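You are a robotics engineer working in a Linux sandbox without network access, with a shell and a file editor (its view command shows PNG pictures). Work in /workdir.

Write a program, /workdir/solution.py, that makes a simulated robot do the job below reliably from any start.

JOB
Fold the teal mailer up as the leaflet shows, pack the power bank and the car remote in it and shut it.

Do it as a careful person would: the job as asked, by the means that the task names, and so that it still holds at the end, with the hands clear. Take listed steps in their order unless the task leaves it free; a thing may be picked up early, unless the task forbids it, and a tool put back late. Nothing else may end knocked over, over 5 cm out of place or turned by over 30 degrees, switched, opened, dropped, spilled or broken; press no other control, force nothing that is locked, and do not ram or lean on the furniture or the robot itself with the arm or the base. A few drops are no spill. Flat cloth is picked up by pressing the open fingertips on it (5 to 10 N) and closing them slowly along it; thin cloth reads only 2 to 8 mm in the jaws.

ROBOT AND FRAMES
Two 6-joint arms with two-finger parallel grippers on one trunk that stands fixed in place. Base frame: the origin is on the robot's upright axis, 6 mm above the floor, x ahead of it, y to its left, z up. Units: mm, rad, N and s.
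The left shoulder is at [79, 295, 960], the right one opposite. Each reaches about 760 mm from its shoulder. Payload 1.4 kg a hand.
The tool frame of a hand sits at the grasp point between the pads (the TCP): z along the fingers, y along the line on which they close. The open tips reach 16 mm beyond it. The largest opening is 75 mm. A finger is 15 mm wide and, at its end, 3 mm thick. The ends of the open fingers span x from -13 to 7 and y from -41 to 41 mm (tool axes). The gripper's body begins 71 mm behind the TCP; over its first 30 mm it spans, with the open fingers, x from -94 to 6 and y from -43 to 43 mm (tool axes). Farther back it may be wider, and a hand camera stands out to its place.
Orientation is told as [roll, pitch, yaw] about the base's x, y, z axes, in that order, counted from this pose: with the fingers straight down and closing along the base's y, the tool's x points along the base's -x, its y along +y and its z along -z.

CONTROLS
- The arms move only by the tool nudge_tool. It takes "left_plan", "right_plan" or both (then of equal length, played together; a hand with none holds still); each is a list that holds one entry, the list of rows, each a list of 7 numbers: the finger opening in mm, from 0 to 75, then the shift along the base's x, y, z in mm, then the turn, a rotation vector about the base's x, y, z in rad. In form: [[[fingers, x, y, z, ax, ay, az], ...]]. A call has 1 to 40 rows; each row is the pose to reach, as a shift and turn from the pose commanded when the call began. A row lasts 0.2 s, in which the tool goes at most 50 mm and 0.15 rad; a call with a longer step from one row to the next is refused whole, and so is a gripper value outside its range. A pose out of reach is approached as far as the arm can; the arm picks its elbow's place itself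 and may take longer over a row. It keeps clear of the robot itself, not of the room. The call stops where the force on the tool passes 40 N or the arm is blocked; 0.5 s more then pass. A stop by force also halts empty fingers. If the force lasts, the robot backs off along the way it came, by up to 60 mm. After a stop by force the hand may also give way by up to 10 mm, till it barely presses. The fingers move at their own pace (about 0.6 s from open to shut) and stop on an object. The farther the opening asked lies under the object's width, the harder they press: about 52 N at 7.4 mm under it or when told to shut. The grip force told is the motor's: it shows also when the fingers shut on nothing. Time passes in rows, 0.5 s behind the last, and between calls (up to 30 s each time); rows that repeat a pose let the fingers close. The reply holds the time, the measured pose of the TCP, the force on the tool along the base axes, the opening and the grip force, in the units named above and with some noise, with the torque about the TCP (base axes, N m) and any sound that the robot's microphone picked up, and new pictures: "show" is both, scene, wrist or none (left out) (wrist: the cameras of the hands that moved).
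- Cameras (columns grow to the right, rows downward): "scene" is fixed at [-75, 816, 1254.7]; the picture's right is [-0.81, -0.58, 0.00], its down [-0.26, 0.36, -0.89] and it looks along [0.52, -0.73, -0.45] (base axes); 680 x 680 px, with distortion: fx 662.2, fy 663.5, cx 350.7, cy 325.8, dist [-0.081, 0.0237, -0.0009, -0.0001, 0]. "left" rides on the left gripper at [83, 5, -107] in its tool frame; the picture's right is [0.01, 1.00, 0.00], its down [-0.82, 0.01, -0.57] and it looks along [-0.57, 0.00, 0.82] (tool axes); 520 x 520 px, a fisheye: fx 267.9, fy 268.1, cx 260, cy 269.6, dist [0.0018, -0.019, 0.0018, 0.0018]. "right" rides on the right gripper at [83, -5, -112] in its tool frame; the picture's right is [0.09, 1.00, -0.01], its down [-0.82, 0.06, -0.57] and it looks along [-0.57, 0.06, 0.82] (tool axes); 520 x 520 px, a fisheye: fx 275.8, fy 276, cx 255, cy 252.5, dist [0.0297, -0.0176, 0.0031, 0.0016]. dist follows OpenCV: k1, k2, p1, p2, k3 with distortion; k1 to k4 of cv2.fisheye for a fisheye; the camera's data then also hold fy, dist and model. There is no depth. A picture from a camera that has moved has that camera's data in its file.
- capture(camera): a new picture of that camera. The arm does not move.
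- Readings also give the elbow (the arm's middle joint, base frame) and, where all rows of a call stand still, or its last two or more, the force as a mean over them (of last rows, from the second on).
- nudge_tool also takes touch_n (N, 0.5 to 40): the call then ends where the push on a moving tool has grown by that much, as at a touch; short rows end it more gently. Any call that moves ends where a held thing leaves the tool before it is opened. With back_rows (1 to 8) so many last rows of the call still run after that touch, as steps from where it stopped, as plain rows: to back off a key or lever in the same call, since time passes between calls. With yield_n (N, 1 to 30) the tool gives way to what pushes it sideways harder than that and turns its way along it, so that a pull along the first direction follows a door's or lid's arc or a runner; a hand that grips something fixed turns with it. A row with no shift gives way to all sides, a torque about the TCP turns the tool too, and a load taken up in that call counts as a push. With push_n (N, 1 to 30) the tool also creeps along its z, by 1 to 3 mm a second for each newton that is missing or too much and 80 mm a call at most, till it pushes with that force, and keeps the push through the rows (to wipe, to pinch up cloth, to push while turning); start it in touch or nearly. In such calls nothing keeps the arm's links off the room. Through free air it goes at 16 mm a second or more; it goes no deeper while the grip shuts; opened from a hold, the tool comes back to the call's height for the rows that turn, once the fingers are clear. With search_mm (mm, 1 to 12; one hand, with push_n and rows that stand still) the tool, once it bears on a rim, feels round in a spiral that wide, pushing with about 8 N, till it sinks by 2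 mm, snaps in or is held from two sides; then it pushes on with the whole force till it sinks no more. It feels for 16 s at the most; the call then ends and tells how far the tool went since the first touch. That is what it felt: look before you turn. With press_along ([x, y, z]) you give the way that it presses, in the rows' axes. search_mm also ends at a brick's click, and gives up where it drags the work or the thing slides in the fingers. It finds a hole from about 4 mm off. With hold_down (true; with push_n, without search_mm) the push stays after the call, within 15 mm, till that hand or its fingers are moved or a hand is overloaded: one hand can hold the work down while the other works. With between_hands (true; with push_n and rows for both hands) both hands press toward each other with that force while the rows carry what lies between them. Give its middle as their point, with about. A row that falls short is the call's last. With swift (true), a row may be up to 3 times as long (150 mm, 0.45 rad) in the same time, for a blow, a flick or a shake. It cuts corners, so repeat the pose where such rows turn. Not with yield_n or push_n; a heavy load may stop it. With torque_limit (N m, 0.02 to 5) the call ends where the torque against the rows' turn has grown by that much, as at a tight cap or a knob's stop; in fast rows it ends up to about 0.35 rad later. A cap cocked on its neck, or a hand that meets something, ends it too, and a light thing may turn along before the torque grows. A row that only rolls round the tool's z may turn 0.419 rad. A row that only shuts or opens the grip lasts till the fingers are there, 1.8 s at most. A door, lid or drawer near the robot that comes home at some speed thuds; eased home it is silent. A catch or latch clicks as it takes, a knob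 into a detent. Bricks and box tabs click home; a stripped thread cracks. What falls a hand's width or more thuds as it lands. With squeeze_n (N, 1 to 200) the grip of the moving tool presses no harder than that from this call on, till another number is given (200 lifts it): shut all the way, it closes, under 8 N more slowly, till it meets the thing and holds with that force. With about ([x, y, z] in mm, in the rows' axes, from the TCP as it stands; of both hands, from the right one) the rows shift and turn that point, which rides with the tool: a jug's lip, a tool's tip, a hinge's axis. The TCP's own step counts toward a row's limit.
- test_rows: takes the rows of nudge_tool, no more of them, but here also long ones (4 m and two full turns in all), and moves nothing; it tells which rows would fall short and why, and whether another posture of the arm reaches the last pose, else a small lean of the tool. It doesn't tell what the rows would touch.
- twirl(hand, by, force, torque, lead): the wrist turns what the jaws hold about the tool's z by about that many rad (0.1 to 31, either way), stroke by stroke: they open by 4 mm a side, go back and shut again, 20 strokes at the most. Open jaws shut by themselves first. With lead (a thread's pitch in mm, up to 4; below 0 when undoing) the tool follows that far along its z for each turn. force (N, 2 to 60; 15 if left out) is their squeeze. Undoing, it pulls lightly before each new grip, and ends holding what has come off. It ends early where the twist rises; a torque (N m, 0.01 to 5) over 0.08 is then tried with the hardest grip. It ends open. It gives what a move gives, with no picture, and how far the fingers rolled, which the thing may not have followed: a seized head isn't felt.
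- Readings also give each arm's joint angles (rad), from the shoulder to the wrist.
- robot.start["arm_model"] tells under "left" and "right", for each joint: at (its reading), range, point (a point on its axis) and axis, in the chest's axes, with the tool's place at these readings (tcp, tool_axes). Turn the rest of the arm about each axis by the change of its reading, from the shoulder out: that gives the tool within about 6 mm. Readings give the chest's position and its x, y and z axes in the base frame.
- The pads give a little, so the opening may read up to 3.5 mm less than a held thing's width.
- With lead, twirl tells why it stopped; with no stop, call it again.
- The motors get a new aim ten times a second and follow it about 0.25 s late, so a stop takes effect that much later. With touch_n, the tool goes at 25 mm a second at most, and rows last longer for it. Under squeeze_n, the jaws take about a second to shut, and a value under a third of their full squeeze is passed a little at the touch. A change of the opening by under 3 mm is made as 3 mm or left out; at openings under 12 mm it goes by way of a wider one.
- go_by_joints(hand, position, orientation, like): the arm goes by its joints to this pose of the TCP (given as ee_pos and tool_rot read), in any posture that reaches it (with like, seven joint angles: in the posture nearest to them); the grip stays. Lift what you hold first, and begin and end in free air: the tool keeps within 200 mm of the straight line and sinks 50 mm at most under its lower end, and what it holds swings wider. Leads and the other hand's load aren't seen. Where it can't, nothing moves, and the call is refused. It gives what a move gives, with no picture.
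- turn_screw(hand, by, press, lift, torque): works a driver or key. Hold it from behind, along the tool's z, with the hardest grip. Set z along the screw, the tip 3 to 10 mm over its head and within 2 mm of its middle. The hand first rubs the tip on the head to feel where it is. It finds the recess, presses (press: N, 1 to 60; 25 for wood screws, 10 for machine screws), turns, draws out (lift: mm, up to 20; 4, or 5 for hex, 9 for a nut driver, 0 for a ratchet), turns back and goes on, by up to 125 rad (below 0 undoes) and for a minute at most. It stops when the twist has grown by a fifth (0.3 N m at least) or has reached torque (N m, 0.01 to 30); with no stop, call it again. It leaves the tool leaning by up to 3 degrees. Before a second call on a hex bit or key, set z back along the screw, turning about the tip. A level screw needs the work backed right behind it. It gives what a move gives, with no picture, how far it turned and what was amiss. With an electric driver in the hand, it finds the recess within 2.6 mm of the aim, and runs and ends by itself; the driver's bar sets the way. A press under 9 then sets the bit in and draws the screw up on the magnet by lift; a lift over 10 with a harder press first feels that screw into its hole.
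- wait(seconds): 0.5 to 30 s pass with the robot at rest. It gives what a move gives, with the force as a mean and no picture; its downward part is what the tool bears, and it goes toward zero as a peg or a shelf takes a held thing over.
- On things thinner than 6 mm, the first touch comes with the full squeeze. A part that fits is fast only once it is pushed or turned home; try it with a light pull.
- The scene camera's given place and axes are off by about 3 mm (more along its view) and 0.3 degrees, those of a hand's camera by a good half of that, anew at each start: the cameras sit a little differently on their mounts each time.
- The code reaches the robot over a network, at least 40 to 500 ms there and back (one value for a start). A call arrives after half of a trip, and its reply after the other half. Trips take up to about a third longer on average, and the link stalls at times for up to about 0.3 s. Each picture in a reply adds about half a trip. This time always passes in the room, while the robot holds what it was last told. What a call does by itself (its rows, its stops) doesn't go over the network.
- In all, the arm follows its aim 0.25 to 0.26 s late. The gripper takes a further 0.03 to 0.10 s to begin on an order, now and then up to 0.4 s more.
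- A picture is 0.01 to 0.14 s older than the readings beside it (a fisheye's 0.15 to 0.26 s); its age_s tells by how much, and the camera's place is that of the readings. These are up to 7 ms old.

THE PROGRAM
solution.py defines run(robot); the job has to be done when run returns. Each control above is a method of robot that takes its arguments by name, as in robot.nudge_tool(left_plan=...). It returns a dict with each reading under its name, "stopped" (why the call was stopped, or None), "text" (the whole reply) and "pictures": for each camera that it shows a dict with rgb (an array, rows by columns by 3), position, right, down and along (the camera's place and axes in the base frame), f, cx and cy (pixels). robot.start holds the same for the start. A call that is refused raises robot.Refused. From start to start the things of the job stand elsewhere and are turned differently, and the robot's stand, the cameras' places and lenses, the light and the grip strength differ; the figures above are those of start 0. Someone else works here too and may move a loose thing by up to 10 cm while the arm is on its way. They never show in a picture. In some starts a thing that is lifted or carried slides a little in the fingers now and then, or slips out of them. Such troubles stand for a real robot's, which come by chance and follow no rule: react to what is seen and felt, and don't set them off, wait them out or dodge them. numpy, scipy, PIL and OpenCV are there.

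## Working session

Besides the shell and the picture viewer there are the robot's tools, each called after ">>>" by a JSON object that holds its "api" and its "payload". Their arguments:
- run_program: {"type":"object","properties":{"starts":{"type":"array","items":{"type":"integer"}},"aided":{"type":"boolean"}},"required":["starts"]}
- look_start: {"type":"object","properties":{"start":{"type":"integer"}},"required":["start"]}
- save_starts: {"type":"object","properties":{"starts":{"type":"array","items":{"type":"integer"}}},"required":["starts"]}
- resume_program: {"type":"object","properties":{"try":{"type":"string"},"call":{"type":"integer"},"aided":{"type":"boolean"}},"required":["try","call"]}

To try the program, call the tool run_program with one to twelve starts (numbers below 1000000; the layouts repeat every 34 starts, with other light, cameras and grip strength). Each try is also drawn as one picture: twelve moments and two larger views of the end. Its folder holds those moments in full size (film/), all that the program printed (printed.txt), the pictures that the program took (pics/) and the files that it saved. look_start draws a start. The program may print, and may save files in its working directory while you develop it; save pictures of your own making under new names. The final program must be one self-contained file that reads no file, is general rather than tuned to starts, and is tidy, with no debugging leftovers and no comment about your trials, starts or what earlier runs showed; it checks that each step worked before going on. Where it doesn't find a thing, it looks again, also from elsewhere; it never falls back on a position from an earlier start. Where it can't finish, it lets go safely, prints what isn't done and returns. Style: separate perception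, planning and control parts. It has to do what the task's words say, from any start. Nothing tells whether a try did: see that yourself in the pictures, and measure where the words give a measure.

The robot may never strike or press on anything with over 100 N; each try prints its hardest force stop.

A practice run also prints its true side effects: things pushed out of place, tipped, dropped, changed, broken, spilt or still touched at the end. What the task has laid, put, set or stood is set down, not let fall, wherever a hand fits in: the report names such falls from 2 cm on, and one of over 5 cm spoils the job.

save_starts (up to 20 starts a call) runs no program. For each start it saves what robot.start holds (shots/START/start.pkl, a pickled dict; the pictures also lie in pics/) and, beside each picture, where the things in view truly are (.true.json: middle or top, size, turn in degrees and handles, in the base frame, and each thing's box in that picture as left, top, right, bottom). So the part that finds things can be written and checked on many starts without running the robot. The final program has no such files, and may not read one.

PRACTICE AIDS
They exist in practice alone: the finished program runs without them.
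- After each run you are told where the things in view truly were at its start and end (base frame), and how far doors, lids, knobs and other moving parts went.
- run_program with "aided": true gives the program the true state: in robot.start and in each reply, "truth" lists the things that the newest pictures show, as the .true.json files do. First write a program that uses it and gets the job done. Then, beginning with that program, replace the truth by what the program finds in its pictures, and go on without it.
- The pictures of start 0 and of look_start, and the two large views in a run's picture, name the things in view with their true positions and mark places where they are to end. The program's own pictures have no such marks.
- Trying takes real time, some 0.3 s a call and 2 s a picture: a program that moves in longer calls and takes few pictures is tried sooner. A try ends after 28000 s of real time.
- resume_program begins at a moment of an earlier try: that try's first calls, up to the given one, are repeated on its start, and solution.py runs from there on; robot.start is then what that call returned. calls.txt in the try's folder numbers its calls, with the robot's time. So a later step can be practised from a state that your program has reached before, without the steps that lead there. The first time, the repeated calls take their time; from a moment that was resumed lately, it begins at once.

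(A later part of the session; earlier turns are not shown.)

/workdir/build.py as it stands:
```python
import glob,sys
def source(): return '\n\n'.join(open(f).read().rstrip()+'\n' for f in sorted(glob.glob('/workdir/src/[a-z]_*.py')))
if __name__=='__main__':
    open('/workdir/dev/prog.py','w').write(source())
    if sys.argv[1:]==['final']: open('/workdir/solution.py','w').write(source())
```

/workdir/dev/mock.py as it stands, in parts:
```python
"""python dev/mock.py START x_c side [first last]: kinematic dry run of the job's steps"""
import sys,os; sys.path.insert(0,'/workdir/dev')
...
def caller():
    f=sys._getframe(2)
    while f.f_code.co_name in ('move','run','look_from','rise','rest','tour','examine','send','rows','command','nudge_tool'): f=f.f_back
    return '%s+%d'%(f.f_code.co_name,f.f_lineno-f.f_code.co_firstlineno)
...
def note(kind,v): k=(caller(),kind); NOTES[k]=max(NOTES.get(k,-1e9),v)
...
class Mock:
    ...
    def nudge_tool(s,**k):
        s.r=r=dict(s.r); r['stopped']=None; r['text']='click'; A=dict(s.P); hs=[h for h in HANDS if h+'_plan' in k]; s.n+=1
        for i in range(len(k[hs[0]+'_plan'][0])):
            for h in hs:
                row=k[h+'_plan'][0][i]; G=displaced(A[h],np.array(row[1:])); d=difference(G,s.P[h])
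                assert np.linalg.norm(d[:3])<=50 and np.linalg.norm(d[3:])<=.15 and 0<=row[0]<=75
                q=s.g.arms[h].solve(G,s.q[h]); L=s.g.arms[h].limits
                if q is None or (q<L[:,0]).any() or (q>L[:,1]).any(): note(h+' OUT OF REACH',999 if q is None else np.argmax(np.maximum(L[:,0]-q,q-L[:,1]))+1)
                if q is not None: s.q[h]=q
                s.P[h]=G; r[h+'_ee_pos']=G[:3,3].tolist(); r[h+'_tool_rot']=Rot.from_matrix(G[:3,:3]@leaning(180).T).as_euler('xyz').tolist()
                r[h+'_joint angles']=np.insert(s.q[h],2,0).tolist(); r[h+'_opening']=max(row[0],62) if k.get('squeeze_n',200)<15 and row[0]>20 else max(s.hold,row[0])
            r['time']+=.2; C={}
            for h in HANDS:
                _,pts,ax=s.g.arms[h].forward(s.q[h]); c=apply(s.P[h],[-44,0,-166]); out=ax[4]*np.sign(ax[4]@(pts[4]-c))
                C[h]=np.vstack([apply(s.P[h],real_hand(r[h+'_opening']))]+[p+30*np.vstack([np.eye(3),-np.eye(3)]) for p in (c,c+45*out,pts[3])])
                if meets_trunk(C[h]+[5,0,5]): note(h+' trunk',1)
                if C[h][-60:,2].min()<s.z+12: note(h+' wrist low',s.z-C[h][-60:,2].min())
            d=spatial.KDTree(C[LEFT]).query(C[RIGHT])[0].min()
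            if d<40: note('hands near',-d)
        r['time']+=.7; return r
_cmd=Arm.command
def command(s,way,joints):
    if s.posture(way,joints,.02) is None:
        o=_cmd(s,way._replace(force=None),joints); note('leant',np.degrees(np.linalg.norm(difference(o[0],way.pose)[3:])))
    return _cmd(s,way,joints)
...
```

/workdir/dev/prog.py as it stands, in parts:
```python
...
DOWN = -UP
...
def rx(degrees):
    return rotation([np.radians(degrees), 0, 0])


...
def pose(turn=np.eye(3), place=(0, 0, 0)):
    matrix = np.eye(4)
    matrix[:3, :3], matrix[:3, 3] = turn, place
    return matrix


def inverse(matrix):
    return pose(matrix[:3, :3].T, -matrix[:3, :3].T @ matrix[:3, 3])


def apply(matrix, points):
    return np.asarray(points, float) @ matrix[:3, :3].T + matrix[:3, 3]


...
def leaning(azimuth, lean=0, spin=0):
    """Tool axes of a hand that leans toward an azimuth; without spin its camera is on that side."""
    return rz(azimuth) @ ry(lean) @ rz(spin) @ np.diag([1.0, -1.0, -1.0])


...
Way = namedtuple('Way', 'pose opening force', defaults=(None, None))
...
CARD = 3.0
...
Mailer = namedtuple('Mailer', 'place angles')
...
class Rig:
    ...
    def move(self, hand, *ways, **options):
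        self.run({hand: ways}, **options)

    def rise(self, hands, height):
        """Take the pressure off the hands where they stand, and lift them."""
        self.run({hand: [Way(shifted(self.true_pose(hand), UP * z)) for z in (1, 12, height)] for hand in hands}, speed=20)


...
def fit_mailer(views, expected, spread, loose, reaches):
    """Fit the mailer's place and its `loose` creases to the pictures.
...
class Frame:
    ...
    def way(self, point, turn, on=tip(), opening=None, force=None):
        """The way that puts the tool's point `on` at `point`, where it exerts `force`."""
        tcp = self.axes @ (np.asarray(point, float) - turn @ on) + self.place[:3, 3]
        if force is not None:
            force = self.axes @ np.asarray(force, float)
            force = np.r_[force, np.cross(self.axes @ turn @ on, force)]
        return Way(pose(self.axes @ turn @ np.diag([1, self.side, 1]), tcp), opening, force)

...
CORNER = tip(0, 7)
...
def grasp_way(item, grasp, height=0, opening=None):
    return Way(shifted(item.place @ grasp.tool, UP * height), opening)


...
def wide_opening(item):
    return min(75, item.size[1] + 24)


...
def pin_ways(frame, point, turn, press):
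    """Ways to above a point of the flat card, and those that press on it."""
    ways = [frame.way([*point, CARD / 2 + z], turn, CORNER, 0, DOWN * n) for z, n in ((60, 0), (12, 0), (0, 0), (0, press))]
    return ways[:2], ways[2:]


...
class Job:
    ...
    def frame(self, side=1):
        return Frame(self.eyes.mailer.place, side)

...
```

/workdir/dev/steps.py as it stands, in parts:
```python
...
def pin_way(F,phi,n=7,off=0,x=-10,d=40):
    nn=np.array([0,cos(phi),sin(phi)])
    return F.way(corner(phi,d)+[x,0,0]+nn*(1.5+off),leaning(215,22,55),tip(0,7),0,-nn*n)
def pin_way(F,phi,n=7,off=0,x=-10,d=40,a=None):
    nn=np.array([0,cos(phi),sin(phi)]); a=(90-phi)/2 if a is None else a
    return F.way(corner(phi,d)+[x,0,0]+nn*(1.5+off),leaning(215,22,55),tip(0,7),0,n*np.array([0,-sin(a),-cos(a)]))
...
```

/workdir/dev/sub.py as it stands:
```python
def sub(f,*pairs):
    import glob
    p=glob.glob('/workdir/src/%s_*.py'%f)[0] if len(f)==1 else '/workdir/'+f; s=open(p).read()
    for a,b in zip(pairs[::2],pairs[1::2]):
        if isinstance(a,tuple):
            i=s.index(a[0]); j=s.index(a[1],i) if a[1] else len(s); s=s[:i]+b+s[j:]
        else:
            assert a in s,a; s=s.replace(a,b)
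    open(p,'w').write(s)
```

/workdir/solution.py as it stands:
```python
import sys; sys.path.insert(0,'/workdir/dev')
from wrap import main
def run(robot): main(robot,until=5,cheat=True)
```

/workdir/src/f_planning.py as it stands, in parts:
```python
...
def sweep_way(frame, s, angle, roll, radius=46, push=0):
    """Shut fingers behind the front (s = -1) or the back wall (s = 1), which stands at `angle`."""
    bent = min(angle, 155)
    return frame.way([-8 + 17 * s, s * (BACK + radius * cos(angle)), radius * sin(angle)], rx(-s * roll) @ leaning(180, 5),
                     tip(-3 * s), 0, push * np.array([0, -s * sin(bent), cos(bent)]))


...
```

```bash
cd /workdir && python3 - <<'EOF'
import sys; sys.path.insert(0,'dev')
from sub import sub
sub('dev/mock.py',"def command(s,way,joints):\n","def command(s,way,joints):\n    if os.environ.get('NF'): way=way._replace(force=None)\n",
"""            d=spatial.KDTree(C[LEFT]).query(C[RIGHT])[0].min()
            if d<40: note('hands near',-d)""","""            d,ix=spatial.KDTree(C[LEFT]).query(C[RIGHT]); j=d.argmin(); d=d[j]
            if d<35: note('hands near',-d)
            if d<20 and os.environ.get('V'): print(caller(),round(d),apply(inverse(s.P[LEFT]),C[LEFT][ix[j]]),apply(inverse(s.P[RIGHT]),C[RIGHT][j]),apply(inverse(e.mailer.place),C[RIGHT][j]))""")
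EOF
NF=1 V=1 python3 dev/mock.py 27 405 1 1 4 | awk 'NR%6==0 || /calls/'
```

```text
raise_back+13 16 [-94.  -43.  -81.8] [-94.   43.  -91.4] [110.9   2.3 129.3]
raise_back+13 15 [-94.  -43.  -91.4] [ -94.   43. -101.] [108.8  -4.1 136.1]
raise_back+13 15 [-94.  -43.  -91.4] [ -94.   43. -101.] [108.8  -4.1 136.1]
raise_back+13 15 [-94.  -43.  -91.4] [ -94.   43. -101.] [108.8  -4.1 136.1]
raise_back+16 19 [-94. -43. -53.] [-94.   43.  -62.6] [117.2  21.7 109. ]
calls 53 time 141 raise_front+9 hands near -26; raise_front+11 hands near -32; raise_back+10 hands near -23; raise_back+13 hands near -15; raise_back+16 hands near -17
```

```bash
cd /workdir && sed -i 's/frame.way(\[-8 + 17 \* s, s/frame.way([-22, s/' src/f_planning.py && python3 build.py && NF=1 python3 dev/mock.py 27 405 1; NF=1 python3 dev/mock.py 28 490 -1 1 4
```

```text
calls 210 time 519 raise_front+9 hands near -25; raise_front+11 hands near -30
calls 57 time 147 lay_crosswise+9 leant 4; lay_crosswise+10 leant 2; lift_flap+11 leant 2; lift_flap+13 leant 4; raise_front+9 hands near -25; raise_front+11 hands near -30; raise_back+6 leant 10; raise_back+8 leant 7; raise_back+8 left wrist low -8; raise_back+9 left wrist low -8; raise_back+10 left wrist low -8; raise_back+13 left wrist low -8; raise_back+13 hands near -30; raise_back+16 left wrist low -8; raise_back+16 hands near -33; raise_back+18 leant 4; raise_back+18 left wrist low -9
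```

>>> {"api": "run_program", "payload": {"starts": [15,28,31,22], "aided": true}}

```text
start 15: the program ran to its end; ended at 301 s after 161 calls; force stops 0; side effects: none; picture: runs/069_start15/film.png
truly, at the start (base frame, mm): teal mailer middle [307.0, 205.0, 735.0], turned 155.0 degrees; power bank middle [358.0, 375.0, 742.0], turned -124.0 degrees; teal mailer inside top [305.0, 202.0, 737.0], turned 155.0 degrees; car remote middle [547.0, -147.0, 742.0], turned -63.0 degrees; teal mailer right front ear middle [243.0, 323.0, 735.0], turned to -0.0 degrees (shut 90.0, open 0.0); teal mailer front wall middle [341.0, 279.0, 735.0], turned to 0.0 degrees (shut 90.0, open 0.0); teal mailer right outer wall middle [200.0, 255.0, 735.0], turned to -0.0 degrees (shut 90.0, open 0.0); teal mailer right wall top middle [171.0, 268.0, 735.0], turned to 0.0 degrees (shut 90.0, open 0.0); teal mailer right inner wall middle [142.0, 282.0, 735.0], turned to 0.0 degrees (shut 90.0, open 0.0); teal mailer left front ear middle [438.0, 232.0, 735.0], turned to -0.0 degrees (shut 90.0, open 0.0); teal mailer right back ear middle [175.0, 178.0, 735.0], turned to 0.0 degrees (shut 90.0, open 0.0); teal mailer back wall middle [272.0, 131.0, 735.0], turned to -0.0 degrees (shut 90.0, open 0.0); teal mailer left outer wall middle [413.0, 156.0, 735.0], turned to -0.0 degrees (shut 90.0, open 0.0); teal mailer left wall top middle [443.0, 142.0, 735.0], turned to 0.0 degrees (shut 90.0, open 0.0); teal mailer left back ear middle [371.0, 87.0, 735.0], turned to 0.0 degrees (shut 90.0, open 0.0); teal mailer left inner wall middle [472.0, 129.0, 735.0], turned to 0.0 degrees (shut 90.0, open 0.0)
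truly, at the end (base frame, mm): teal mailer middle [440.0, 7.0, 735.0], turned -90.0 degrees; power bank middle [447.0, 398.0, 742.0], turned -165.0 degrees; teal mailer inside top [444.0, 6.0, 737.0], turned -90.0 degrees; car remote middle [495.0, -339.0, 742.0], turned -6.0 degrees; teal mailer right lid wing middle [510.0, -92.0, 843.0], turned to 0.1 degrees (shut 90.0, open 0.0); teal mailer left lid wing middle [516.0, 104.0, 842.0], turned to -12.6 degrees (shut 90.0, open 0.0); teal mailer tuck flap middle [515.0, 6.0, 918.0], turned to 20.0 degrees (shut 90.0, open 0.0); teal mailer right front ear middle [370.0, -97.0, 761.0], turned to -33.2 degrees (shut 90.0, open 0.0); teal mailer left front ear middle [372.0, 111.0, 761.0], turned to -33.2 degrees (shut 90.0, open 0.0); teal mailer lid middle [511.0, 6.0, 843.0], turned to 0.9 degrees (shut 90.0, open 0.0); teal mailer front wall middle [383.0, 7.0, 764.0], turned to 82.2 degrees (shut 90.0, open 0.0); teal mailer right outer wall middle [439.0, -111.0, 735.0], turned to 0.2 degrees (shut 90.0, open 0.0); teal mailer right back ear middle [499.0, -102.0, 762.0], turned to -5.9 degrees (shut 90.0, open 0.0); teal mailer left outer wall middle [441.0, 124.0, 736.0], turned to 0.6 degrees (shut 90.0, open 0.0); teal mailer left back ear middle [500.0, 114.0, 762.0], turned to -5.9 degrees (shut 90.0, open 0.0); teal mailer right wall top middle [439.0, -143.0, 736.0], turned to -0.1 degrees (shut 90.0, open 0.0)
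truly, parts that move: teal mailer right front ear turns from 90 (shut) to 0 (open) degrees: -0 at the start, -71 to -0 on the way, -33.2 at the end; teal mailer front wall turns from 90 (shut) to 0 (open) degrees: 0 at the start, 0 to 159.1 on the way, 82.2 at the end; teal mailer right outer wall turns from 90 (shut) to 0 (open) degrees: -0 at the start, -0 to 0.2 on the way, 0.2 at the end; teal mailer right wall top turns from 90 (shut) to 0 (open) degrees: 0 at the start, -0.1 to 0 on the way, -0.1 at the end; teal mailer right inner wall turns from 90 (shut) to 0 (open) degrees: 0 at the start, -0.1 to 0 on the way, -0.1 at the end; teal mailer left front ear turns from 90 (shut) to 0 (open) degrees: -0 at the start, -71 to -0 on the way, -33.2 at the end; teal mailer right back ear turns from 90 (shut) to 0 (open) degrees: 0 at the start, -20 to 0.1 on the way, -5.9 at the end; teal mailer back wall turns from 90 (shut) to 0 (open) degrees: -0 at the start, -0 to 145.4 on the way, 79.7 at the end

start 28: the program ran to its end; ended at 358 s after 161 calls; force stops 0; side effects: none; picture: runs/069_start28/film.png
truly, at the start (base frame, mm): teal mailer middle [516.0, 54.0, 746.0], turned 47.0 degrees; power bank middle [457.0, 319.0, 752.0], turned 37.0 degrees; teal mailer inside top [513.0, 57.0, 748.0], turned 47.0 degrees; car remote middle [655.0, -404.0, 753.0], turned 133.0 degrees; teal mailer tuck flap middle [343.0, 217.0, 746.0], turned to -0.0 degrees (shut 90.0, open 0.0); teal mailer lid middle [398.0, 165.0, 746.0], turned to -0.0 degrees (shut 90.0, open 0.0); teal mailer right lid wing middle [465.0, 237.0, 746.0], turned to 0.0 degrees (shut 90.0, open 0.0); teal mailer left lid wing middle [331.0, 94.0, 746.0], turned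 to 0.0 degrees (shut 90.0, open 0.0); teal mailer back wall middle [457.0, 110.0, 746.0], turned to -0.0 degrees (shut 90.0, open 0.0); teal mailer right back ear middle [531.0, 188.0, 746.0], turned to 0.0 degrees (shut 90.0, open 0.0); teal mailer left back ear middle [384.0, 30.0, 746.0], turned to 0.0 degrees (shut 90.0, open 0.0); teal mailer right outer wall middle [597.0, 140.0, 746.0], turned to -0.0 degrees (shut 90.0, open 0.0); teal mailer left outer wall middle [436.0, -31.0, 746.0], turned to -0.0 degrees (shut 90.0, open 0.0); teal mailer right wall top middle [619.0, 164.0, 746.0], turned to 0.0 degrees (shut 90.0, open 0.0); teal mailer left wall top middle [414.0, -55.0, 746.0], turned to 0.0 degrees (shut 90.0, open 0.0); teal mailer right inner wall middle [640.0, 187.0, 746.0], turned to 0.0 degrees (shut 90.0, open 0.0)
truly, at the end (base frame, mm): teal mailer middle [448.0, -178.0, 746.0], turned 37.0 degrees; power bank middle [456.0, 400.0, 752.0], turned 14.0 degrees; teal mailer inside top [446.0, -174.0, 748.0], turned 37.0 degrees; car remote middle [655.0, -404.0, 753.0], turned 133.0 degrees; teal mailer tuck flap middle [353.0, -51.0, 897.0], turned to 17.3 degrees (shut 90.0, open 0.0); teal mailer lid middle [376.0, -83.0, 833.0], turned to 1.1 degrees (shut 90.0, open 0.0); teal mailer right lid wing middle [454.0, -23.0, 833.0], turned to -1.0 degrees (shut 90.0, open 0.0); teal mailer front wall middle [482.0, -222.0, 775.0], turned to 82.6 degrees (shut 90.0, open 0.0); teal mailer left lid wing middle [298.0, -142.0, 833.0], turned to 0.1 degrees (shut 90.0, open 0.0); teal mailer back wall middle [405.0, -121.0, 769.0], turned to 52.0 degrees (shut 90.0, open 0.0); teal mailer left front ear middle [407.0, -295.0, 772.0], turned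 to -34.9 degrees (shut 90.0, open 0.0); teal mailer left back ear middle [320.0, -187.0, 768.0], turned to 0.1 degrees (shut 90.0, open 0.0); teal mailer left outer wall middle [354.0, -248.0, 746.0], turned to -0.9 degrees (shut 90.0, open 0.0); teal mailer left wall top middle [328.0, -268.0, 745.0], turned to -0.0 degrees (shut 90.0, open 0.0); teal mailer right front ear middle [572.0, -170.0, 772.0], turned to -35.0 degrees (shut 90.0, open 0.0); teal mailer right back ear middle [492.0, -57.0, 768.0], turned to 0.9 degrees (shut 90.0, open 0.0)
truly, parts that move: teal mailer tuck flap turns from 90 (shut) to 0 (open) degrees: -0 at the start, -0 to 42.1 on the way, 17.3 at the end; teal mailer lid turns from 90 (shut) to 0 (open) degrees: -0 at the start, -0 to 4 on the way, 1.1 at the end; teal mailer right lid wing turns from 90 (shut) to 0 (open) degrees: 0 at the start, -11.1 to 0.2 on the way, -1 at the end; teal mailer left lid wing turns from 90 (shut) to 0 (open) degrees: 0 at the start, 0 to 0.1 on the way, 0.1 at the end; teal mailer back wall turns from 90 (shut) to 0 (open) degrees: -0 at the start, -0 to 99.4 on the way, 52 at the end; teal mailer right back ear turns from 90 (shut) to 0 (open) degrees: 0 at the start, 0 to 1 on the way, 0.9 at the end; teal mailer left back ear turns from 90 (shut) to 0 (open) degrees: 0 at the start, 0 to 0.1 on the way, 0.1 at the end; teal mailer right outer wall turns from 90 (shut) to 0 (open) degrees: -0 at the start, -0.2 to -0 on the way, 0 at the end

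start 31: the program ran to its end; ended at 299 s after 154 calls; force stops 0; side effects: none; picture: runs/069_start31/film.png
truly, at the start (base frame, mm): teal mailer middle [395.0, 73.0, 750.0], turned -41.0 degrees; power bank middle [298.0, 537.0, 757.0], turned 26.0 degrees; teal mailer inside top [398.0, 76.0, 752.0], turned -41.0 degrees; car remote middle [407.0, -184.0, 757.0], turned 139.0 degrees; teal mailer front wall middle [342.0, 12.0, 750.0], turned to 0.0 degrees (shut 90.0, open 0.0); teal mailer left front ear middle [261.0, 83.0, 750.0], turned to -0.0 degrees (shut 90.0, open 0.0); teal mailer right front ear middle [425.0, -58.0, 750.0], turned to -0.0 degrees (shut 90.0, open 0.0); teal mailer left outer wall middle [306.0, 150.0, 750.0], turned to -0.0 degrees (shut 90.0, open 0.0); teal mailer right outer wall middle [484.0, -3.0, 750.0], turned to -0.0 degrees (shut 90.0, open 0.0); teal mailer left wall top middle [282.0, 171.0, 750.0], turned to 0.0 degrees (shut 90.0, open 0.0); teal mailer right wall top middle [509.0, -25.0, 750.0], turned to 0.0 degrees (shut 90.0, open 0.0); teal mailer left inner wall middle [258.0, 192.0, 750.0], turned to 0.0 degrees (shut 90.0, open 0.0); teal mailer back wall middle [449.0, 135.0, 750.0], turned to -0.0 degrees (shut 90.0, open 0.0); teal mailer right inner wall middle [533.0, -45.0, 750.0], turned to 0.0 degrees (shut 90.0, open 0.0); teal mailer left back ear middle [366.0, 204.0, 750.0], turned to 0.0 degrees (shut 90.0, open 0.0); teal mailer right back ear middle [529.0, 63.0, 750.0], turned to 0.0 degrees (shut 90.0, open 0.0)
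truly, at the end (base frame, mm): teal mailer middle [435.0, -10.0, 750.0], turned -89.0 degrees; power bank middle [298.0, 537.0, 757.0], turned 26.0 degrees; teal mailer inside top [439.0, -10.0, 752.0], turned -89.0 degrees; car remote middle [482.0, -340.0, 757.0], turned 175.0 degrees; teal mailer left lid wing middle [504.0, 89.0, 858.0], turned to 0.1 degrees (shut 90.0, open 0.0); teal mailer right lid wing middle [512.0, -106.0, 857.0], turned to -12.3 degrees (shut 90.0, open 0.0); teal mailer tuck flap middle [510.0, -9.0, 933.0], turned to 18.7 degrees (shut 90.0, open 0.0); teal mailer left front ear middle [364.0, 93.0, 776.0], turned to -35.5 degrees (shut 90.0, open 0.0); teal mailer right front ear middle [367.0, -114.0, 776.0], turned to -35.4 degrees (shut 90.0, open 0.0); teal mailer lid middle [506.0, -9.0, 858.0], turned to 0.9 degrees (shut 90.0, open 0.0); teal mailer front wall middle [379.0, -11.0, 779.0], turned to 83.5 degrees (shut 90.0, open 0.0); teal mailer left outer wall middle [433.0, 108.0, 750.0], turned to 0.0 degrees (shut 90.0, open 0.0); teal mailer left back ear middle [493.0, 99.0, 777.0], turned to -6.1 degrees (shut 90.0, open 0.0); teal mailer right outer wall middle [436.0, -127.0, 751.0], turned to 0.5 degrees (shut 90.0, open 0.0); teal mailer left wall top middle [432.0, 140.0, 750.0], turned to -0.0 degrees (shut 90.0, open 0.0); teal mailer right back ear middle [496.0, -117.0, 777.0], turned to -6.1 degrees (shut 90.0, open 0.0)
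truly, parts that move: teal mailer front wall turns from 90 (shut) to 0 (open) degrees: 0 at the start, 0 to 160 on the way, 83.5 at the end; teal mailer left front ear turns from 90 (shut) to 0 (open) degrees: -0 at the start, -74.3 to -0 on the way, -35.5 at the end; teal mailer right front ear turns from 90 (shut) to 0 (open) degrees: -0 at the start, -74.3 to 0.1 on the way, -35.4 at the end; teal mailer left outer wall turns from 90 (shut) to 0 (open) degrees: -0 at the start, -0 to 0.1 on the way, 0 at the end; teal mailer right outer wall turns from 90 (shut) to 0 (open) degrees: -0 at the start, -0.7 to 2.2 on the way, 0.5 at the end; teal mailer left wall top turns from 90 (shut) to 0 (open) degrees: 0 at the start, 0 to 0 on the way, -0 at the end; teal mailer right wall top turns from 90 (shut) to 0 (open) degrees: 0 at the start, 0 to 0.1 on the way, -0 at the end; teal mailer left inner wall turns from 90 (shut) to 0 (open) degrees: 0 at the start, 0 to 0 on the way, -0 at the end

start 22: the program ran to its end; ended at 216 s after 120 calls; force stops 0; side effects: none; picture: runs/069_start22/film.png
truly, at the start (base frame, mm): teal mailer middle [383.0, -29.0, 732.0], turned -91.0 degrees; power bank middle [547.0, -272.0, 738.0], turned 104.0 degrees; teal mailer inside top [387.0, -30.0, 734.0], turned -91.0 degrees; car remote middle [282.0, 168.0, 739.0], turned 119.0 degrees; teal mailer left front ear middle [304.0, 79.0, 732.0], turned to -0.0 degrees (shut 90.0, open 0.0); teal mailer left outer wall middle [384.0, 88.0, 732.0], turned to -0.0 degrees (shut 90.0, open 0.0); teal mailer left wall top middle [385.0, 120.0, 732.0], turned to 0.0 degrees (shut 90.0, open 0.0); teal mailer front wall middle [302.0, -29.0, 732.0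], turned to 0.0 degrees (shut 90.0, open 0.0); teal mailer left inner wall middle [385.0, 152.0, 732.0], turned to 0.0 degrees (shut 90.0, open 0.0); teal mailer left back ear middle [464.0, 77.0, 732.0], turned to 0.0 degrees (shut 90.0, open 0.0); teal mailer back wall middle [465.0, -30.0, 732.0], turned to -0.0 degrees (shut 90.0, open 0.0); teal mailer right front ear middle [302.0, -136.0, 732.0], turned to -0.0 degrees (shut 90.0, open 0.0); teal mailer right outer wall middle [382.0, -147.0, 732.0], turned to -0.0 degrees (shut 90.0, open 0.0); teal mailer left lid wing middle [546.0, 67.0, 732.0], turned to 0.0 degrees (shut 90.0, open 0.0); teal mailer lid middle [545.0, -31.0, 732.0], turned to -0.0 degrees (shut 90.0, open 0.0); teal mailer right back ear middle [462.0, -138.0, 732.0], turned to 0.0 degrees (shut 90.0, open 0.0)
truly, at the end (base frame, mm): teal mailer middle [383.0, -29.0, 732.0], turned -91.0 degrees; power bank middle [547.0, -272.0, 738.0], turned 104.0 degrees; teal mailer inside top [387.0, -30.0, 734.0], turned -91.0 degrees; car remote middle [282.0, 168.0, 739.0], turned 119.0 degrees; teal mailer left outer wall middle [384.0, 88.0, 732.0], turned to -0.0 degrees (shut 90.0, open 0.0); teal mailer left wall top middle [385.0, 120.0, 732.0], turned to 0.0 degrees (shut 90.0, open 0.0); teal mailer left inner wall middle [385.0, 152.0, 732.0], turned to 0.0 degrees (shut 90.0, open 0.0); teal mailer left front ear middle [304.0, 79.0, 732.0], turned to -0.0 degrees (shut 90.0, open 0.0); teal mailer left back ear middle [464.0, 77.0, 732.0], turned to 0.0 degrees (shut 90.0, open 0.0); teal mailer front wall middle [302.0, -29.0, 732.0], turned to 0.0 degrees (shut 90.0, open 0.0); teal mailer back wall middle [465.0, -30.0, 732.0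], turned to -0.0 degrees (shut 90.0, open 0.0); teal mailer left lid wing middle [546.0, 67.0, 732.0], turned to 0.0 degrees (shut 90.0, open 0.0); teal mailer lid middle [545.0, -31.0, 732.0], turned to -0.0 degrees (shut 90.0, open 0.0); teal mailer right lid wing middle [544.0, -129.0, 732.0], turned to 0.0 degrees (shut 90.0, open 0.0); teal mailer right back ear middle [462.0, -138.0, 732.0], turned to 0.0 degrees (shut 90.0, open 0.0); teal mailer right inner wall middle [381.0, -211.0, 732.0], turned to 0.0 degrees (shut 90.0, open 0.0)
truly, parts that move: teal mailer left front ear turns from 90 (shut) to 0 (open) degrees: -0 at the start, -0 to -0 on the way, -0 at the end; teal mailer left outer wall turns from 90 (shut) to 0 (open) degrees: -0 at the start, -0 to -0 on the way, -0 at the end; teal mailer left wall top turns from 90 (shut) to 0 (open) degrees: 0 at the start, 0 to 0 on the way, 0 at the end; teal mailer front wall turns from 90 (shut) to 0 (open) degrees: 0 at the start, 0 to 0 on the way, 0 at the end; teal mailer left inner wall turns from 90 (shut) to 0 (open) degrees: 0 at the start, 0 to 0 on the way, 0 at the end; teal mailer left back ear turns from 90 (shut) to 0 (open) degrees: 0 at the start, 0 to 0 on the way, 0 at the end; teal mailer back wall turns from 90 (shut) to 0 (open) degrees: -0 at the start, -0 to -0 on the way, -0 at the end; teal mailer right front ear turns from 90 (shut) to 0 (open) degrees: -0 at the start, -0 to -0 on the way, -0 at the end
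```

```bash
cd /workdir; cat > lg.sh <<'EOF'
# lg.sh RUN START FROM_STEP [TO_STEP]
awk -v a="== step $3 " -v b="== step ${4:-99} " 'index($0,a){p=1} index($0,b){p=0} p' runs/$(printf %03d $1)_start$2/log.txt | sed -E 's/\[ +/[/g; s/  +/ /g' | awk '{ if (match($0,/\|[^|]*\|/)) { s=substr($0,RSTART,RLENGTH); if (s==l) sub(/\|[^|]*\|/,""); l=s }; print }'
EOF
bash lg.sh 69 15 1
```

```text
== step 1 clear
43 reach_for+15 l e[0 0 0] F[1 1 0] o75/0 |307 205 y155|
 ITEM power bank [348.3 377.4] -124 [94.8 55.7] ([358.0, 375.0, 742.0], -124.0, [96.0, 56.0, 16.0], 0)
45 reach_for+15 l e[1 1 0] F[0 0 1] o75/0 
 ITEM power bank [348.5 377.3] -124 [94.2 55.3] ([358.0, 375.0, 742.0], -124.0, [96.0, 56.0, 16.0], 0)
47 pick_up+1 l e[0 0 0] F[0 0 1] o75/0 
48 pick_up+2 l e[0 0 0] F[0 0 1] o56/54 
49 pick_up+4 l e[2 1 -1] F[0 0 -3] o56/54 
50 set_aside+2 l e[1 1 0] F[-2 -1 -1] o56/54 
51 set_aside+3 l e[2 1 1] F[0 0 3] o56/54 
52 set_aside+5 l e[0 0 0] F[1 1 0] o74/0 
53 set_aside+7 l e[1 1 -1] F[0 0 -1] o74/0 
 ITEM power bank [438.8 399.9] -165 [95.2 55.9] ([447.0, 398.0, 742.0], -165.0, [96.0, 56.0, 16.0], 0)
55 handle+14 l e[-1 1 1] F[0 0 -1] o74/0 
56 reach_for+15 r e[1 0 0] F[0 -2 0] o61/0 
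 ITEM car remote [538.4 -146.2] 117 [74.5 37.2] ([547.0, -147.0, 742.0], -63.0, [74.0, 37.0, 17.0], 0)
58 reach_for+15 r e[1 0 1] F[0 1 0] o61/0 
 ITEM car remote [538.5 -146.5] 117 [74.4 37.2] ([547.0, -147.0, 742.0], -63.0, [74.0, 37.0, 17.0], 0)
60 pick_up+1 r e[0 0 2] F[0 0 1] o61/0 
61 pick_up+2 r e[0 0 2] F[0 0 1] o36/54 
62 pick_up+4 r e[0 1 -1] F[-2 -2 -1] o36/54 
63 set_aside+2 r e[2 0 -2] F[-2 0 -2] o36/54 
64 set_aside+3 r e[-5 -2 5] F[3 1 7] o36/54 
65 set_aside+5 r e[-2 -1 2] F[0 0 2] o61/0 
66 set_aside+7 r e[1 0 -1] F[1 1 -1] o61/0 
 ITEM car remote [489.7 -338.6] 174 [75.3 37.6] ([495.0, -339.0, 742.0], -6.0, [74.0, 37.0, 17.0], 0)
68 handle+14 r e[0 -1 -1] F[0 0 0] o61/0 
== step 2 crosswise
69 find_blank+5 l e[0 1 0] F[1 -1 1] o0/41 r e[0 -1 0] F[0 2 0] o0/41 
72 lay_crosswise+8 l e[0 0 0] F[1 0 2] o0/42 r e[1 0 1] F[0 -1 1] o0/41 
73 lay_crosswise+9 l e[-6 5 1] F[0 -6 10] o0/42 r e[-12 1 -1] F[3 -3 8] o0/42 |339 149 y178|
74 lay_crosswise+10 l e[1 -2 -1] F[0 1 -1] o0/42 r e[1 0 -1] F[0 0 -1] o0/42 
75 find_blank+5 l e[0 -1 0] F[-1 -1 -1] o0/42 r e[1 1 -1] F[-1 -2 0] o0/42 
78 lay_crosswise+8 l e[-1 -1 1] F[-1 0 1] o0/42 r e[0 0 1] F[0 0 1] o0/42 
79 lay_crosswise+9 l e[-14 9 1] F[4 -3 9] o0/42 r e[-7 8 -1] F[4 0 6] o0/42 |388 93 y178|
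80 lay_crosswise+10 l e[1 0 -1] F[2 0 -1] o0/41 r e[1 0 -1] F[0 -1 -2] o0/42 |389 92 y178|
81 find_blank+5 l e[0 0 -1] F[0 1 0] o0/42 r e[0 0 -1] F[-1 -2 0] o0/42 
84 lay_crosswise+8 l e[1 -1 1] F[1 0 1] o0/42 r e[0 -1 2] F[1 1 1] o0/42 
85 lay_crosswise+9 l e[-14 11 1] F[2 -3 6] o0/42 r e[-7 8 -1] F[3 -1 6] o0/42 |426 45 y178|
86 lay_crosswise+10 l e[0 -1 -1] F[1 -1 0] o0/41 r e[1 -1 -1] F[2 1 -1] o0/42 |426 44 y178|
87 find_blank+5 l e[0 0 0] F[-1 0 0] o0/42 r e[0 0 -2] F[-1 -1 0] o0/42 
90 lay_crosswise+8 l e[0 0 1] F[1 0 2] o0/42 r e[0 -1 0] F[1 1 1] o0/42 
91 lay_crosswise+9 l e[7 -4 0] F[-2 1 11] o0/42 r e[5 -3 -1] F[-5 2 11] o0/42 |412 56 y-179|
92 lay_crosswise+10 l e[1 0 -1] F[-2 1 -1] o0/42 r e[0 2 -2] F[0 0 -1] o0/41 
93 find_blank+5 l e[1 -1 0] F[-2 1 0] o0/42 r e[0 0 0] F[-1 1 0] o0/42 
== step 3 front
96 raise_front+2 r e[0 -2 0] F[3 -1 -1] o0/42 
97 lift_flap+5 l e[0 -1 1] F[1 -1 2] o75/0 
 SEEN 0s [402.9 56.5] -179.5
99 lift_flap+7 l e[0 -4 -2] F[1 -1 20] o75/0 
100 lift_flap+8 l e[0 -4 -2] F[2 -3 19] o68/9 |412 57 y-180|
101 lift_flap+9 l e[0 -3 -2] F[2 -3 20] o68/9 
102 lift_flap+11 l e[-1 8 -9] F[4 -4 18] o49/0 |412 58 y-180|front=5
103 lift_flap+12 l e[1 -8 7] F[-3 2 2] o74/0 |412 55 y-179|
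104 lift_flap+13 l e[0 -1 0] F[-2 -1 0] o75/0 
 SEEN 0s [402.3 55. ] -179.7 front=4(5)
106 lift_flap+5 l e[-2 0 2] F[0 0 -1] o75/0 
 SEEN 0s [403.5 56.4] -179.4
108 lift_flap+7 l e[0 -3 -2] F[1 3 19] o74/0 
109 lift_flap+8 l e[0 -3 -2] F[2 -2 20] o68/7 |412 57 y-180|
110 lift_flap+9 l e[0 -3 -2] F[0 -1 20] o68/7 
111 lift_flap+11 l e[-1 2 -6] F[3 -6 19] o58/5 |412 55 y-180|front=43
112 lift_flap+12 l e[0 -6 5] F[-2 0 1] o75/0 |413 49 y-179|front=18
113 lift_flap+13 l e[0 0 0] F[0 0 0] o75/0 |412 49 y-179|
 SEEN 0s [403. 48.6] -179.6 front=17(18)
115 raise_front+7 r e[0 1 0] F[3 1 2] o0/41 l e[0 -1 0] F[0 0 0] o0/37 
116 raise_front+8 r e[3 6 -6] F[0 0 18] o0/41 
117 raise_front+9 l e[1 -7 5] F[-2 -10 14] o0/37 |412 48 y-179|rfe=-71 front=159 lfe=-71
118 raise_front+11 l e[2 0 0] F[-2 0 -1] o0/37 rfe=-33 front=82 lfe=-33
119 raise_front+12 r e[1 0 -2] F[0 -1 -2] o0/42 
120 raise_front+13 r e[-1 -1 -1] F[-2 -1 0] o0/42 l e[1 0 -2] F[0 0 -1] o0/37 
 SEEN 1s [404.4 47.6] -179.2 front=82(82) lfe=-33(-33) rfe=-34(-33)
== step 4 back
123 lift_flap+5 r e[0 0 0] F[0 0 1] o69/0 
 SEEN 0s [404.3 47.9] -179.3
125 lift_flap+7 r e[0 3 -3] F[2 1 18] o69/0 
126 lift_flap+8 r e[0 3 -3] F[0 3 17] o62/10 |413 46 y-179|
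127 lift_flap+9 r e[0 3 -3] F[0 2 17] o62/9 
128 lift_flap+11 r e[0 -9 -11] F[4 5 14] o40/0 tuck=5
129 lift_flap+12 r e[1 10 8] F[0 4 4] o75/0 |412 50 y-179|
130 lift_flap+13 r e[1 0 -1] F[-1 0 -1] o75/0 |412 51 y-179|
 SEEN 0s [403.6 52.3] -179.2 tuck=5(5)
132 lift_flap+5 r e[-1 0 0] F[-1 0 0] o69/0 
 SEEN 0s [405.2 50.6] -179.5
134 lift_flap+7 r e[0 2 -3] F[2 1 16] o69/0 
135 lift_flap+8 r e[0 3 -3] F[2 1 16] o62/9 |413 49 y-179|
136 lift_flap+9 r e[0 2 -3] F[2 2 15] o62/8 
137 lift_flap+11 r e[-1 -2 -7] F[5 6 15] o48/9 |412 55 y-179|tuck=42
138 lift_flap+12 r e[0 8 6] F[-1 2 2] o75/0 |412 59 y-179|tuck=19
139 lift_flap+13 r e[-1 0 0] F[-2 -1 -1] o75/0 
 SEEN 0s [403.2 59.7] -178.9 tuck=18(19)
141 raise_back+6 l e[0 -1 2] F[1 0 1] o0/36 r e[0 0 0] F[2 -1 0] o0/42 
142 raise_back+8 l e[4 -4 -5] F[0 1 14] o0/37 
143 raise_back+9 r e[0 0 -1] F[-2 1 -2] o0/42 
144 raise_back+10 r e[-1 -2 5] F[2 3 3] o0/41 |412 77 y176|back=123 lid=8 lw=-40
145 raise_back+13 r e[-1 -17 5] F[1 5 17] o0/42 |414 93 y172|rbe=-20 back=145 lbe=-20 lid=-0 lw=-18
146 raise_back+16 r e[0 -1 -1] F[-1 1 -2] o0/42 rbe=-10 back=140 lbe=-10 lid=3
147 raise_back+18 l e[2 -1 -2] F[0 1 -1] o0/37 |400 113 y-179|rbe=-6 back=83 lbe=-6 lid=1 lw=-13
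148 raise_back+19 r e[0 -2 0] F[0 -1 -1] o0/42 l e[-1 -1 0] F[-2 1 0] o0/36 
 SEEN 1s [391. 112.] -178.9 back=81(83) lid=4(1) tuck=21(20) lbe=-0(-6) lw=0(-13)
 CHEAT (np.int64(409), np.int64(426))
== step 5 turn
151 turn_to_face+3 l e[0 1 0] F[0 0 -1] o0/37 
152 turn_to_face+4 r e[-1 -2 0] F[2 2 -1] o0/41 
153 hold_front+3 r e[0 -2 1] F[3 6 0] o40/0 
154 hold_front+4 r e[0 0 0] F[-1 -2 -1] o40/0 
155 hold_front+5 r e[0 0 0] F[-1 -3 0] o3/54 |400 114 y-179|front=87 back=80
156 turn_to_face+9 r e[-5 -7 3] F[0 1 2] o3/53 |440 7 y-90 t2|front=85 lo=2
157 let_go+1 r e[0 0 0] F[0 0 0] o30/0 |440 7 y-90|front=82
158 let_go+2 r e[1 0 -1] F[0 1 -2] o30/0 
159 examine_box+1 r e[0 0 -1] F[-1 1 0] o30/0 l e[-1 -1 1] F[-1 1 0] o0/37 
 SEEN 0s [431.4 5.9] -90.5
== DONE
cpu 15 {'rfe': -33, 'front': 82, 'ro': 0, 'rt': 0, 'ri': 0, 'lfe': -33, 'rbe': -6, 'back': 80, 'lo': 1, 'lt': 0, 'lbe': -6, 'li': 0, 'tuck': 20, 'lid': 1, 'lw': -13, 'rw': 0}
```

```bash
cd /workdir && bash lg.sh 69 28 2 | egrep -v "find_blank|crosswise\+(8|10)|lift_flap\+(5|7|8|12|13)|SEEN 0s[^=]*$"; bash lg.sh 69 31 2 | egrep -v "find_blank|crosswise\+(8|10)|lift_flap\+(5|7|8|12|13)|SEEN 0s[^=]*$"; bash lg.sh 69 22 1 | cut -c1-120 | head -20; grep -h ">" runs/069*/log.txt | head
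```

```text
== step 2 crosswise
104 lay_crosswise+9 l e[-7 -17 0] F[0 5 6] o0/39 r e[-4 0 0] F[5 -4 12] o0/39 |461 -9 y2|
110 lay_crosswise+9 l e[-5 -2 0] F[5 2 10] o0/39 r e[-6 -3 0] F[4 3 12] o0/39 |406 -50 y0|
== step 3 front
115 raise_front+2 l e[0 -1 0] F[0 -1 0] o0/39 
120 lift_flap+9 r e[-2 -1 -2] F[-2 -2 19] o68/13 
121 lift_flap+11 r e[-1 1 -6] F[1 -3 16] o55/7 |405 -48 y0|front=39
 SEEN 0s [409.5 -43.4] 0.4 front=16(17)
125 raise_front+7 l e[0 0 1] F[-2 2 2] o0/39 r e[0 0 1] F[1 0 0] o0/43 
126 raise_front+8 l e[-2 5 -5] F[-1 1 19] o0/39 
127 raise_front+9 r e[-1 -7 5] F[1 -10 16] o0/44 |405 -43 y0|lfe=-73 rfe=-73 front=160
128 raise_front+11 r e[1 0 0] F[0 0 0] o0/44 lfe=-35 rfe=-35 front=84
129 raise_front+12 l e[0 0 0] F[1 0 -1] o0/39 
130 raise_front+13 l e[1 -1 1] F[2 -1 -1] o0/39 r e[0 1 0] F[1 0 -1] o0/44 
 SEEN 1s [410.8 -41.8] -0.3 front=82(84) lfe=-35(-35) rfe=-34(-35)
== step 4 back
137 lift_flap+9 l e[-1 2 -2] F[1 3 19] o61/10 
138 lift_flap+11 l e[0 -2 -5] F[0 8 13] o54/4 |405 -41 y-1|tuck=42
 SEEN 0s [409.3 -52.2] -0.7 tuck=15(16)
142 raise_back+6 r e[-1 1 1] F[-1 -1 0] o0/44 l e[-1 0 1] F[-1 0 1] o0/44 
143 raise_back+8 r e[-5 -3 -5] F[0 0 14] o0/44 
144 raise_back+9 l e[-1 1 -1] F[-1 0 0] o0/44 
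145 raise_back+10 l e[-3 4 -1] F[2 0 -1] o0/44 |415 -118 y18|lid=4 rw=-5 back=98
146 raise_back+13 l e[8 -10 -6] F[-2 4 2] o0/44 |415 -119 y18|rw=-9 back=99
147 raise_back+16 l e[0 0 -1] F[-2 -1 0] o0/44 lid=1 rw=-1 back=50
148 raise_back+18 r e[-2 0 -1] F[-1 0 -1] o0/44 
149 raise_back+19 l e[-1 -1 0] F[0 0 0] o0/44 r e[0 1 0] F[2 1 0] o0/44 
 SEEN 1s [419.8 -117.6] 18.4 back=42(50) lid=14(1) tuck=12(17)
 CHEAT (np.int64(398), np.int64(452))
152 raise_back+6 r e[0 1 1] F[-7 1 0] o0/44 l e[0 0 1] F[1 0 1] o0/44 
153 raise_back+8 r e[-4 -2 -4] F[2 1 14] o0/44 
154 raise_back+9 l e[-1 0 1] F[-1 1 1] o0/44 
155 raise_back+10 l e[-4 5 -3] F[-2 4 1] o0/44 |447 -177 y37|lid=3 rw=-5 back=97
156 raise_back+13 l e[10 -12 -9] F[-1 5 1] o0/44 |448 -178 y37|rw=-11 back=99
157 raise_back+16 l e[0 -1 -1] F[1 -2 -2] o0/44 lid=1 rw=-1 back=52
158 raise_back+18 r e[-1 0 0] F[-4 -1 1] o0/43 
159 raise_back+19 l e[0 0 1] F[0 2 0] o0/44 r e[1 1 -1] F[1 1 0] o0/44 
 SEEN 1s [452.7 -177. ] 36.9 back=42(52) lid=18(1) tuck=10(17)
 CHEAT (np.int64(411), np.int64(446))
161 raise_back+6 r e[-218 2 136] F[1 1 0] o0/44 l e[85 -55 153] F[0 2 0] o0/44 
== FAILED Halted [632. -205. 878.] is out of reach
cpu 23 {'tuck': 17, 'lid': 1, 'rw': -1, 'lw': 0, 'back': 52, 'rbe': 1, 'lbe': 0, 'ro': 0, 'lo': -1, 'rt': 0, 'lt': 0, 'ri': 0, 'li': 0, 'lfe': -35, 'rfe': -35, 'front': 83}
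== step 2 crosswise
96 lay_crosswise+9 l e[8 -2 1] F[2 4 10] o0/39 r e[9 -1 0] F[-4 -2 10] o0/39 |408 -3 y-2|
102 lay_crosswise+9 l e[1 -6 1] F[2 4 10] o0/39 r e[0 -5 0] F[1 4 12] o0/40 |407 -64 y0|
== step 3 front
107 raise_front+2 l e[-1 -1 0] F[0 0 -1] o0/40 
112 lift_flap+9 r e[-1 -3 -2] F[-2 -3 18] o68/11 
113 lift_flap+11 r e[-2 3 -5] F[-1 -3 19] o64/6 front=43
 SEEN 0s [404.8 -61.3] -0.0 front=15(18)
117 raise_front+7 l e[3 0 0] F[-1 0 2] o0/39 r e[1 1 -1] F[-1 1 1] o0/39 
118 raise_front+8 l e[-1 5 -5] F[-1 1 22] o0/39 
119 raise_front+9 r e[-1 -7 5] F[2 -12 16] o0/39 front=160 lfe=-74 rfe=-74
120 raise_front+11 r e[0 0 0] F[-1 1 -1] o0/40 front=83 lfe=-36 rfe=-36
121 raise_front+12 l e[-1 0 1] F[0 0 -2] o0/39 
122 raise_front+13 l e[0 0 -1] F[0 0 -1] o0/39 r e[0 0 0] F[0 0 -1] o0/39 
 SEEN 1s [405.8 -61.4] -0.3 front=83(83) lfe=-36(-36) rfe=-34(-36)
== step 4 back
129 lift_flap+9 l e[-1 2 -2] F[-1 2 20] o62/11 
130 lift_flap+11 l e[-1 -4 -5] F[-3 4 20] o57/7 tuck=43
 SEEN 0s [404.5 -62.4] -0.3 tuck=16(17)
134 raise_back+6 r e[1 1 2] F[0 0 1] o0/39 l e[-1 0 0] F[-1 -1 0] o0/39 
135 raise_back+8 r e[-4 -3 -4] F[2 0 13] o0/39 
136 raise_back+9 l e[-1 0 -1] F[2 2 -1] o0/39 
137 raise_back+10 l e[0 -2 5] F[-1 2 2] o0/39 |408 -82 y5|back=124 lid=7 tuck=19 rw=-40
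138 raise_back+13 l e[1 -17 6] F[-2 5 17] o0/39 |410 -99 y10|back=145 lbe=-20 rbe=-20 lid=0 rw=-18
139 raise_back+16 l e[1 0 -2] F[-1 -1 0] o0/39 back=140 lbe=-12 rbe=-12 lid=4
140 raise_back+18 r e[1 2 0] F[-4 -2 -1] o0/40 |399 -119 y0|back=83 lbe=-6 rbe=-6 lid=1 rw=-12
141 raise_back+19 l e[-1 0 -1] F[0 -1 0] o0/39 r e[2 1 -2] F[2 1 0] o0/39 
 SEEN 1s [396.9 -117.7] -0.0 back=80(83) lid=5(1) tuck=18(19) lbe=-1(-6) rbe=0(-6) rw=-1(-12)
 CHEAT (np.int64(426), np.int64(449))
== step 5 turn
144 turn_to_face+3 r e[-1 2 0] F[-3 1 -1] o0/40 
145 turn_to_face+4 l e[0 2 1] F[1 0 1] o0/39 
146 hold_front+3 l e[0 0 0] F[2 -6 0] o40/0 
147 hold_front+4 l e[-2 0 1] F[0 -2 0] o40/0 
148 hold_front+5 l e[-1 -1 0] F[1 -2 1] o2/51 |399 -125 y0|front=92 back=81
149 turn_to_face+9 l e[5 -9 4] F[3 -2 3] o2/51 |435 -10 y-89 t2|front=85 ro=2
150 let_go+1 l e[-1 -1 0] F[1 2 0] o30/0 |435 -10 y-89|ro=0
151 let_go+2 l e[-1 -1 -1] F[-1 1 -2] o30/0 
152 examine_box+1 r e[-1 -1 -1] F[-1 0 0] o0/40 l e[1 -1 0] F[1 1 0] o30/0 
== DONE
cpu 20 {'front': 84, 'lfe': -36, 'rfe': -35, 'lo': 0, 'ro': 0, 'lt': 0, 'rt': 0, 'li': 0, 'back': 80, 'ri': 0, 'lbe': -6, 'rbe': -6, 'lw': 0, 'lid': 1, 'tuck': 19, 'rw': -12}
== step 1 clear
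81 reach_for+15 r e[0 0 2] F[0 -3 0] o75/0 |383 -29 y-91|
 ITEM power bank NOT SEEN ([547.0, -272.0, 738.0], 104.0, [92.0, 54.0, 15.0], 0)
83 reach_for+18 r e[0 0 0] F[0 1 1] o75/0 
 ITEM power bank [548.3 -280.6] -78 [91.3 53.6] ([547.0, -272.0, 738.0], 104.0, [92.0, 54.0, 15.0], 0)
85 reach_for+15 r e[-1 0 1] F[-1 -3 0] o75/0 
 ITEM power bank NOT SEEN ([547.0, -272.0, 738.0], 104.0, [92.0, 54.0, 15.0], 0)
87 reach_for+18 r e[0 0 -1] F[0 1 -1] o75/0 
 ITEM power bank [548.5 -280.8] -78 [91.4 53.7] ([547.0, -272.0, 738.0], 104.0, [92.0, 54.0, 15.0], 0)
89 reach_for+15 r e[0 0 0] F[0 1 0] o75/0 
 ITEM power bank NOT SEEN ([547.0, -272.0, 738.0], 104.0, [92.0, 54.0, 15.0], 0)
91 reach_for+18 r e[-1 0 -1] F[1 -1 0] o75/0 
 ITEM power bank [548.5 -281.2] -78 [91.2 53.5] ([547.0, -272.0, 738.0], 104.0, [92.0, 54.0, 15.0], 0)
93 reach_for+15 r e[-1 1 1] F[0 -4 -1] o75/0 
 ITEM power bank NOT SEEN ([547.0, -272.0, 738.0], 104.0, [92.0, 54.0, 15.0], 0)
95 reach_for+18 r e[-1 1 0] F[0 1 1] o75/0 
 ITEM power bank [548.2 -280.8] -77 [91.4 53.6] ([547.0, -272.0, 738.0], 104.0, [92.0, 54.0, 15.0], 0)
97 reach_for+15 r e[-1 0 0] F[-1 -3 0] o75/0 
 ITEM power bank NOT SEEN ([547.0, -272.0, 738.0], 104.0, [92.0, 54.0, 15.0], 0)
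99 reach_for+18 r e[0 0 -1] F[2 0 -1] o75/0 
```

```bash
cd /workdir && python3 - <<'EOF'
import sys; sys.path.insert(0,'dev')
from sub import sub
sub('g',("            sweep, (above, press) = partial(sweep_way, frame, 1)","            rig.move(frame.left, sweep(1.6"),
'''            sweep, pin = partial(sweep_way, frame, 1), partial(pin_way, frame, (-22, -36))
            rig.run({frame.right: [pin(-12, 90), pin(-12, 12)], frame.left: [sweep(20, 20, 255), sweep(4, 48, 230)]})
            rig.move(frame.right, pin(-12), pin(-12, press=20), pin(20, press=20), pin(52, press=20), speed=8)
''',
("            sweep, (above, press) = partial(sweep_way, frame, -1)","            rig.move(frame.right, sweep(5, 48, 66)"),
'''            sweep, pin = partial(sweep_way, frame, -1), partial(pin_way, frame, (0, 12), -35)
            rig.run({frame.left: [pin(60), pin(12)], frame.right: [sweep(45, 25, 110), sweep(11, 48, 76)]})
            rig.move(frame.left, pin(), pin(press=22), speed=6)
''',
"            rig.rise([frame.right], 110)\n","            rig.move(frame.right, pin(20, press=15), pin(-12, press=10), pin(-12, 5), pin(-12, 90), speed=15)\n",
"{'back': (0, 115), 'lid': (-20, 30), 'tuck': (0, 45)}","{'back': (0, 115), 'front': (20, 110)}",
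"way = grasp_way(item, grasp, height, wide_opening(item))","way = hover_way(item, grasp, height)",
"[grasp_way(parked, grasp, 100)]","[hover_way(parked, grasp, 100)]",
"grasp_way(item, grasp, 20), grasp_way(item, grasp)","grasp_way(item, grasp)")
sub('f',("def pin_ways(","# ---------------------------------------------------------------- the ears"),'''def pin_way(frame, point, roll, height=0, press=0):
    """Shut fingers, which lean to the front by `roll`, over or on a point of the floor."""
    return frame.way([*point, CARD / 2 + height], rx(roll) @ leaning(180, 10), CORNER, 0, DOWN * press)


''',
"def choose_grasp(",'''def hover_way(item, grasp, back):
    return Way(item.place @ grasp.tool @ pose(place=[-0.2 * back, 0, -back]), wide_opening(item))


def choose_grasp(''',
"grasp_way(item, grasp, 25)], 0.04)","hover_way(item, grasp, 35)], 0.04)")
sub('e',"mailer = fit_mailer(views, Mailer(place, angles), self.ON_TABLE, loose, self.WIDE)[0]","mailer = fit_mailer(views, Mailer(place, angles), self.ON_TABLE, loose, self.WIDE)[0]._replace(angles=angles)")
EOF
python3 build.py;  NF=1 python3 dev/mock.py 27 405 1 3 4; python3 dev/mock.py 27 365 1 3 4; python3 dev/mock.py 27 490 1 3 4; sed -i 's/until=5/until=8/' solution.py; ls runs/069*/state_4*
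```

```text
TROUBLE front [375.   5. 820.] is out of reach ['raise_front1473', 'lift_flap1460']
TROUBLE back [686. -26. 821.] is out of reach ['raise_back1487', 'lift_flap1460']
calls 2 time 4 
TROUBLE front [375.   5. 820.] is out of reach ['raise_front1473', 'lift_flap1460']
TROUBLE back [686. -26. 821.] is out of reach ['raise_back1487', 'lift_flap1460']
calls 2 time 4 
TROUBLE front [375.   5. 820.] is out of reach ['raise_front1473', 'lift_flap1460']
TROUBLE back [686. -26. 821.] is out of reach ['raise_back1487', 'lift_flap1460']
calls 2 time 4 
runs/069_start15/state_4_122_214.8.pkl
runs/069_start28/state_4_132_265.9.pkl
runs/069_start31/state_4_124_223.7.pkl
```

```bash
cd /workdir && NF=1 python3 dev/mock.py 27 405 1 2 4; python3 dev/mock.py 27 365 1 2 4; python3 dev/mock.py 27 490 1 2 4; wc -l src/*
```

```text
calls 43 time 123 raise_front+9 hands near -25; raise_front+11 hands near -30; raise_back+9 hands near -28; raise_back+12 hands near -30
calls 43 time 127 
calls 43 time 127 lay_crosswise+8 leant 2; lift_flap+13 leant 4
  122 src/a_geometry.py
  149 src/b_shapes.py
  195 src/c_control.py
  352 src/d_perception.py
   78 src/e_eyes.py
  350 src/f_planning.py
  392 src/g_job.py
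 1638 total
```

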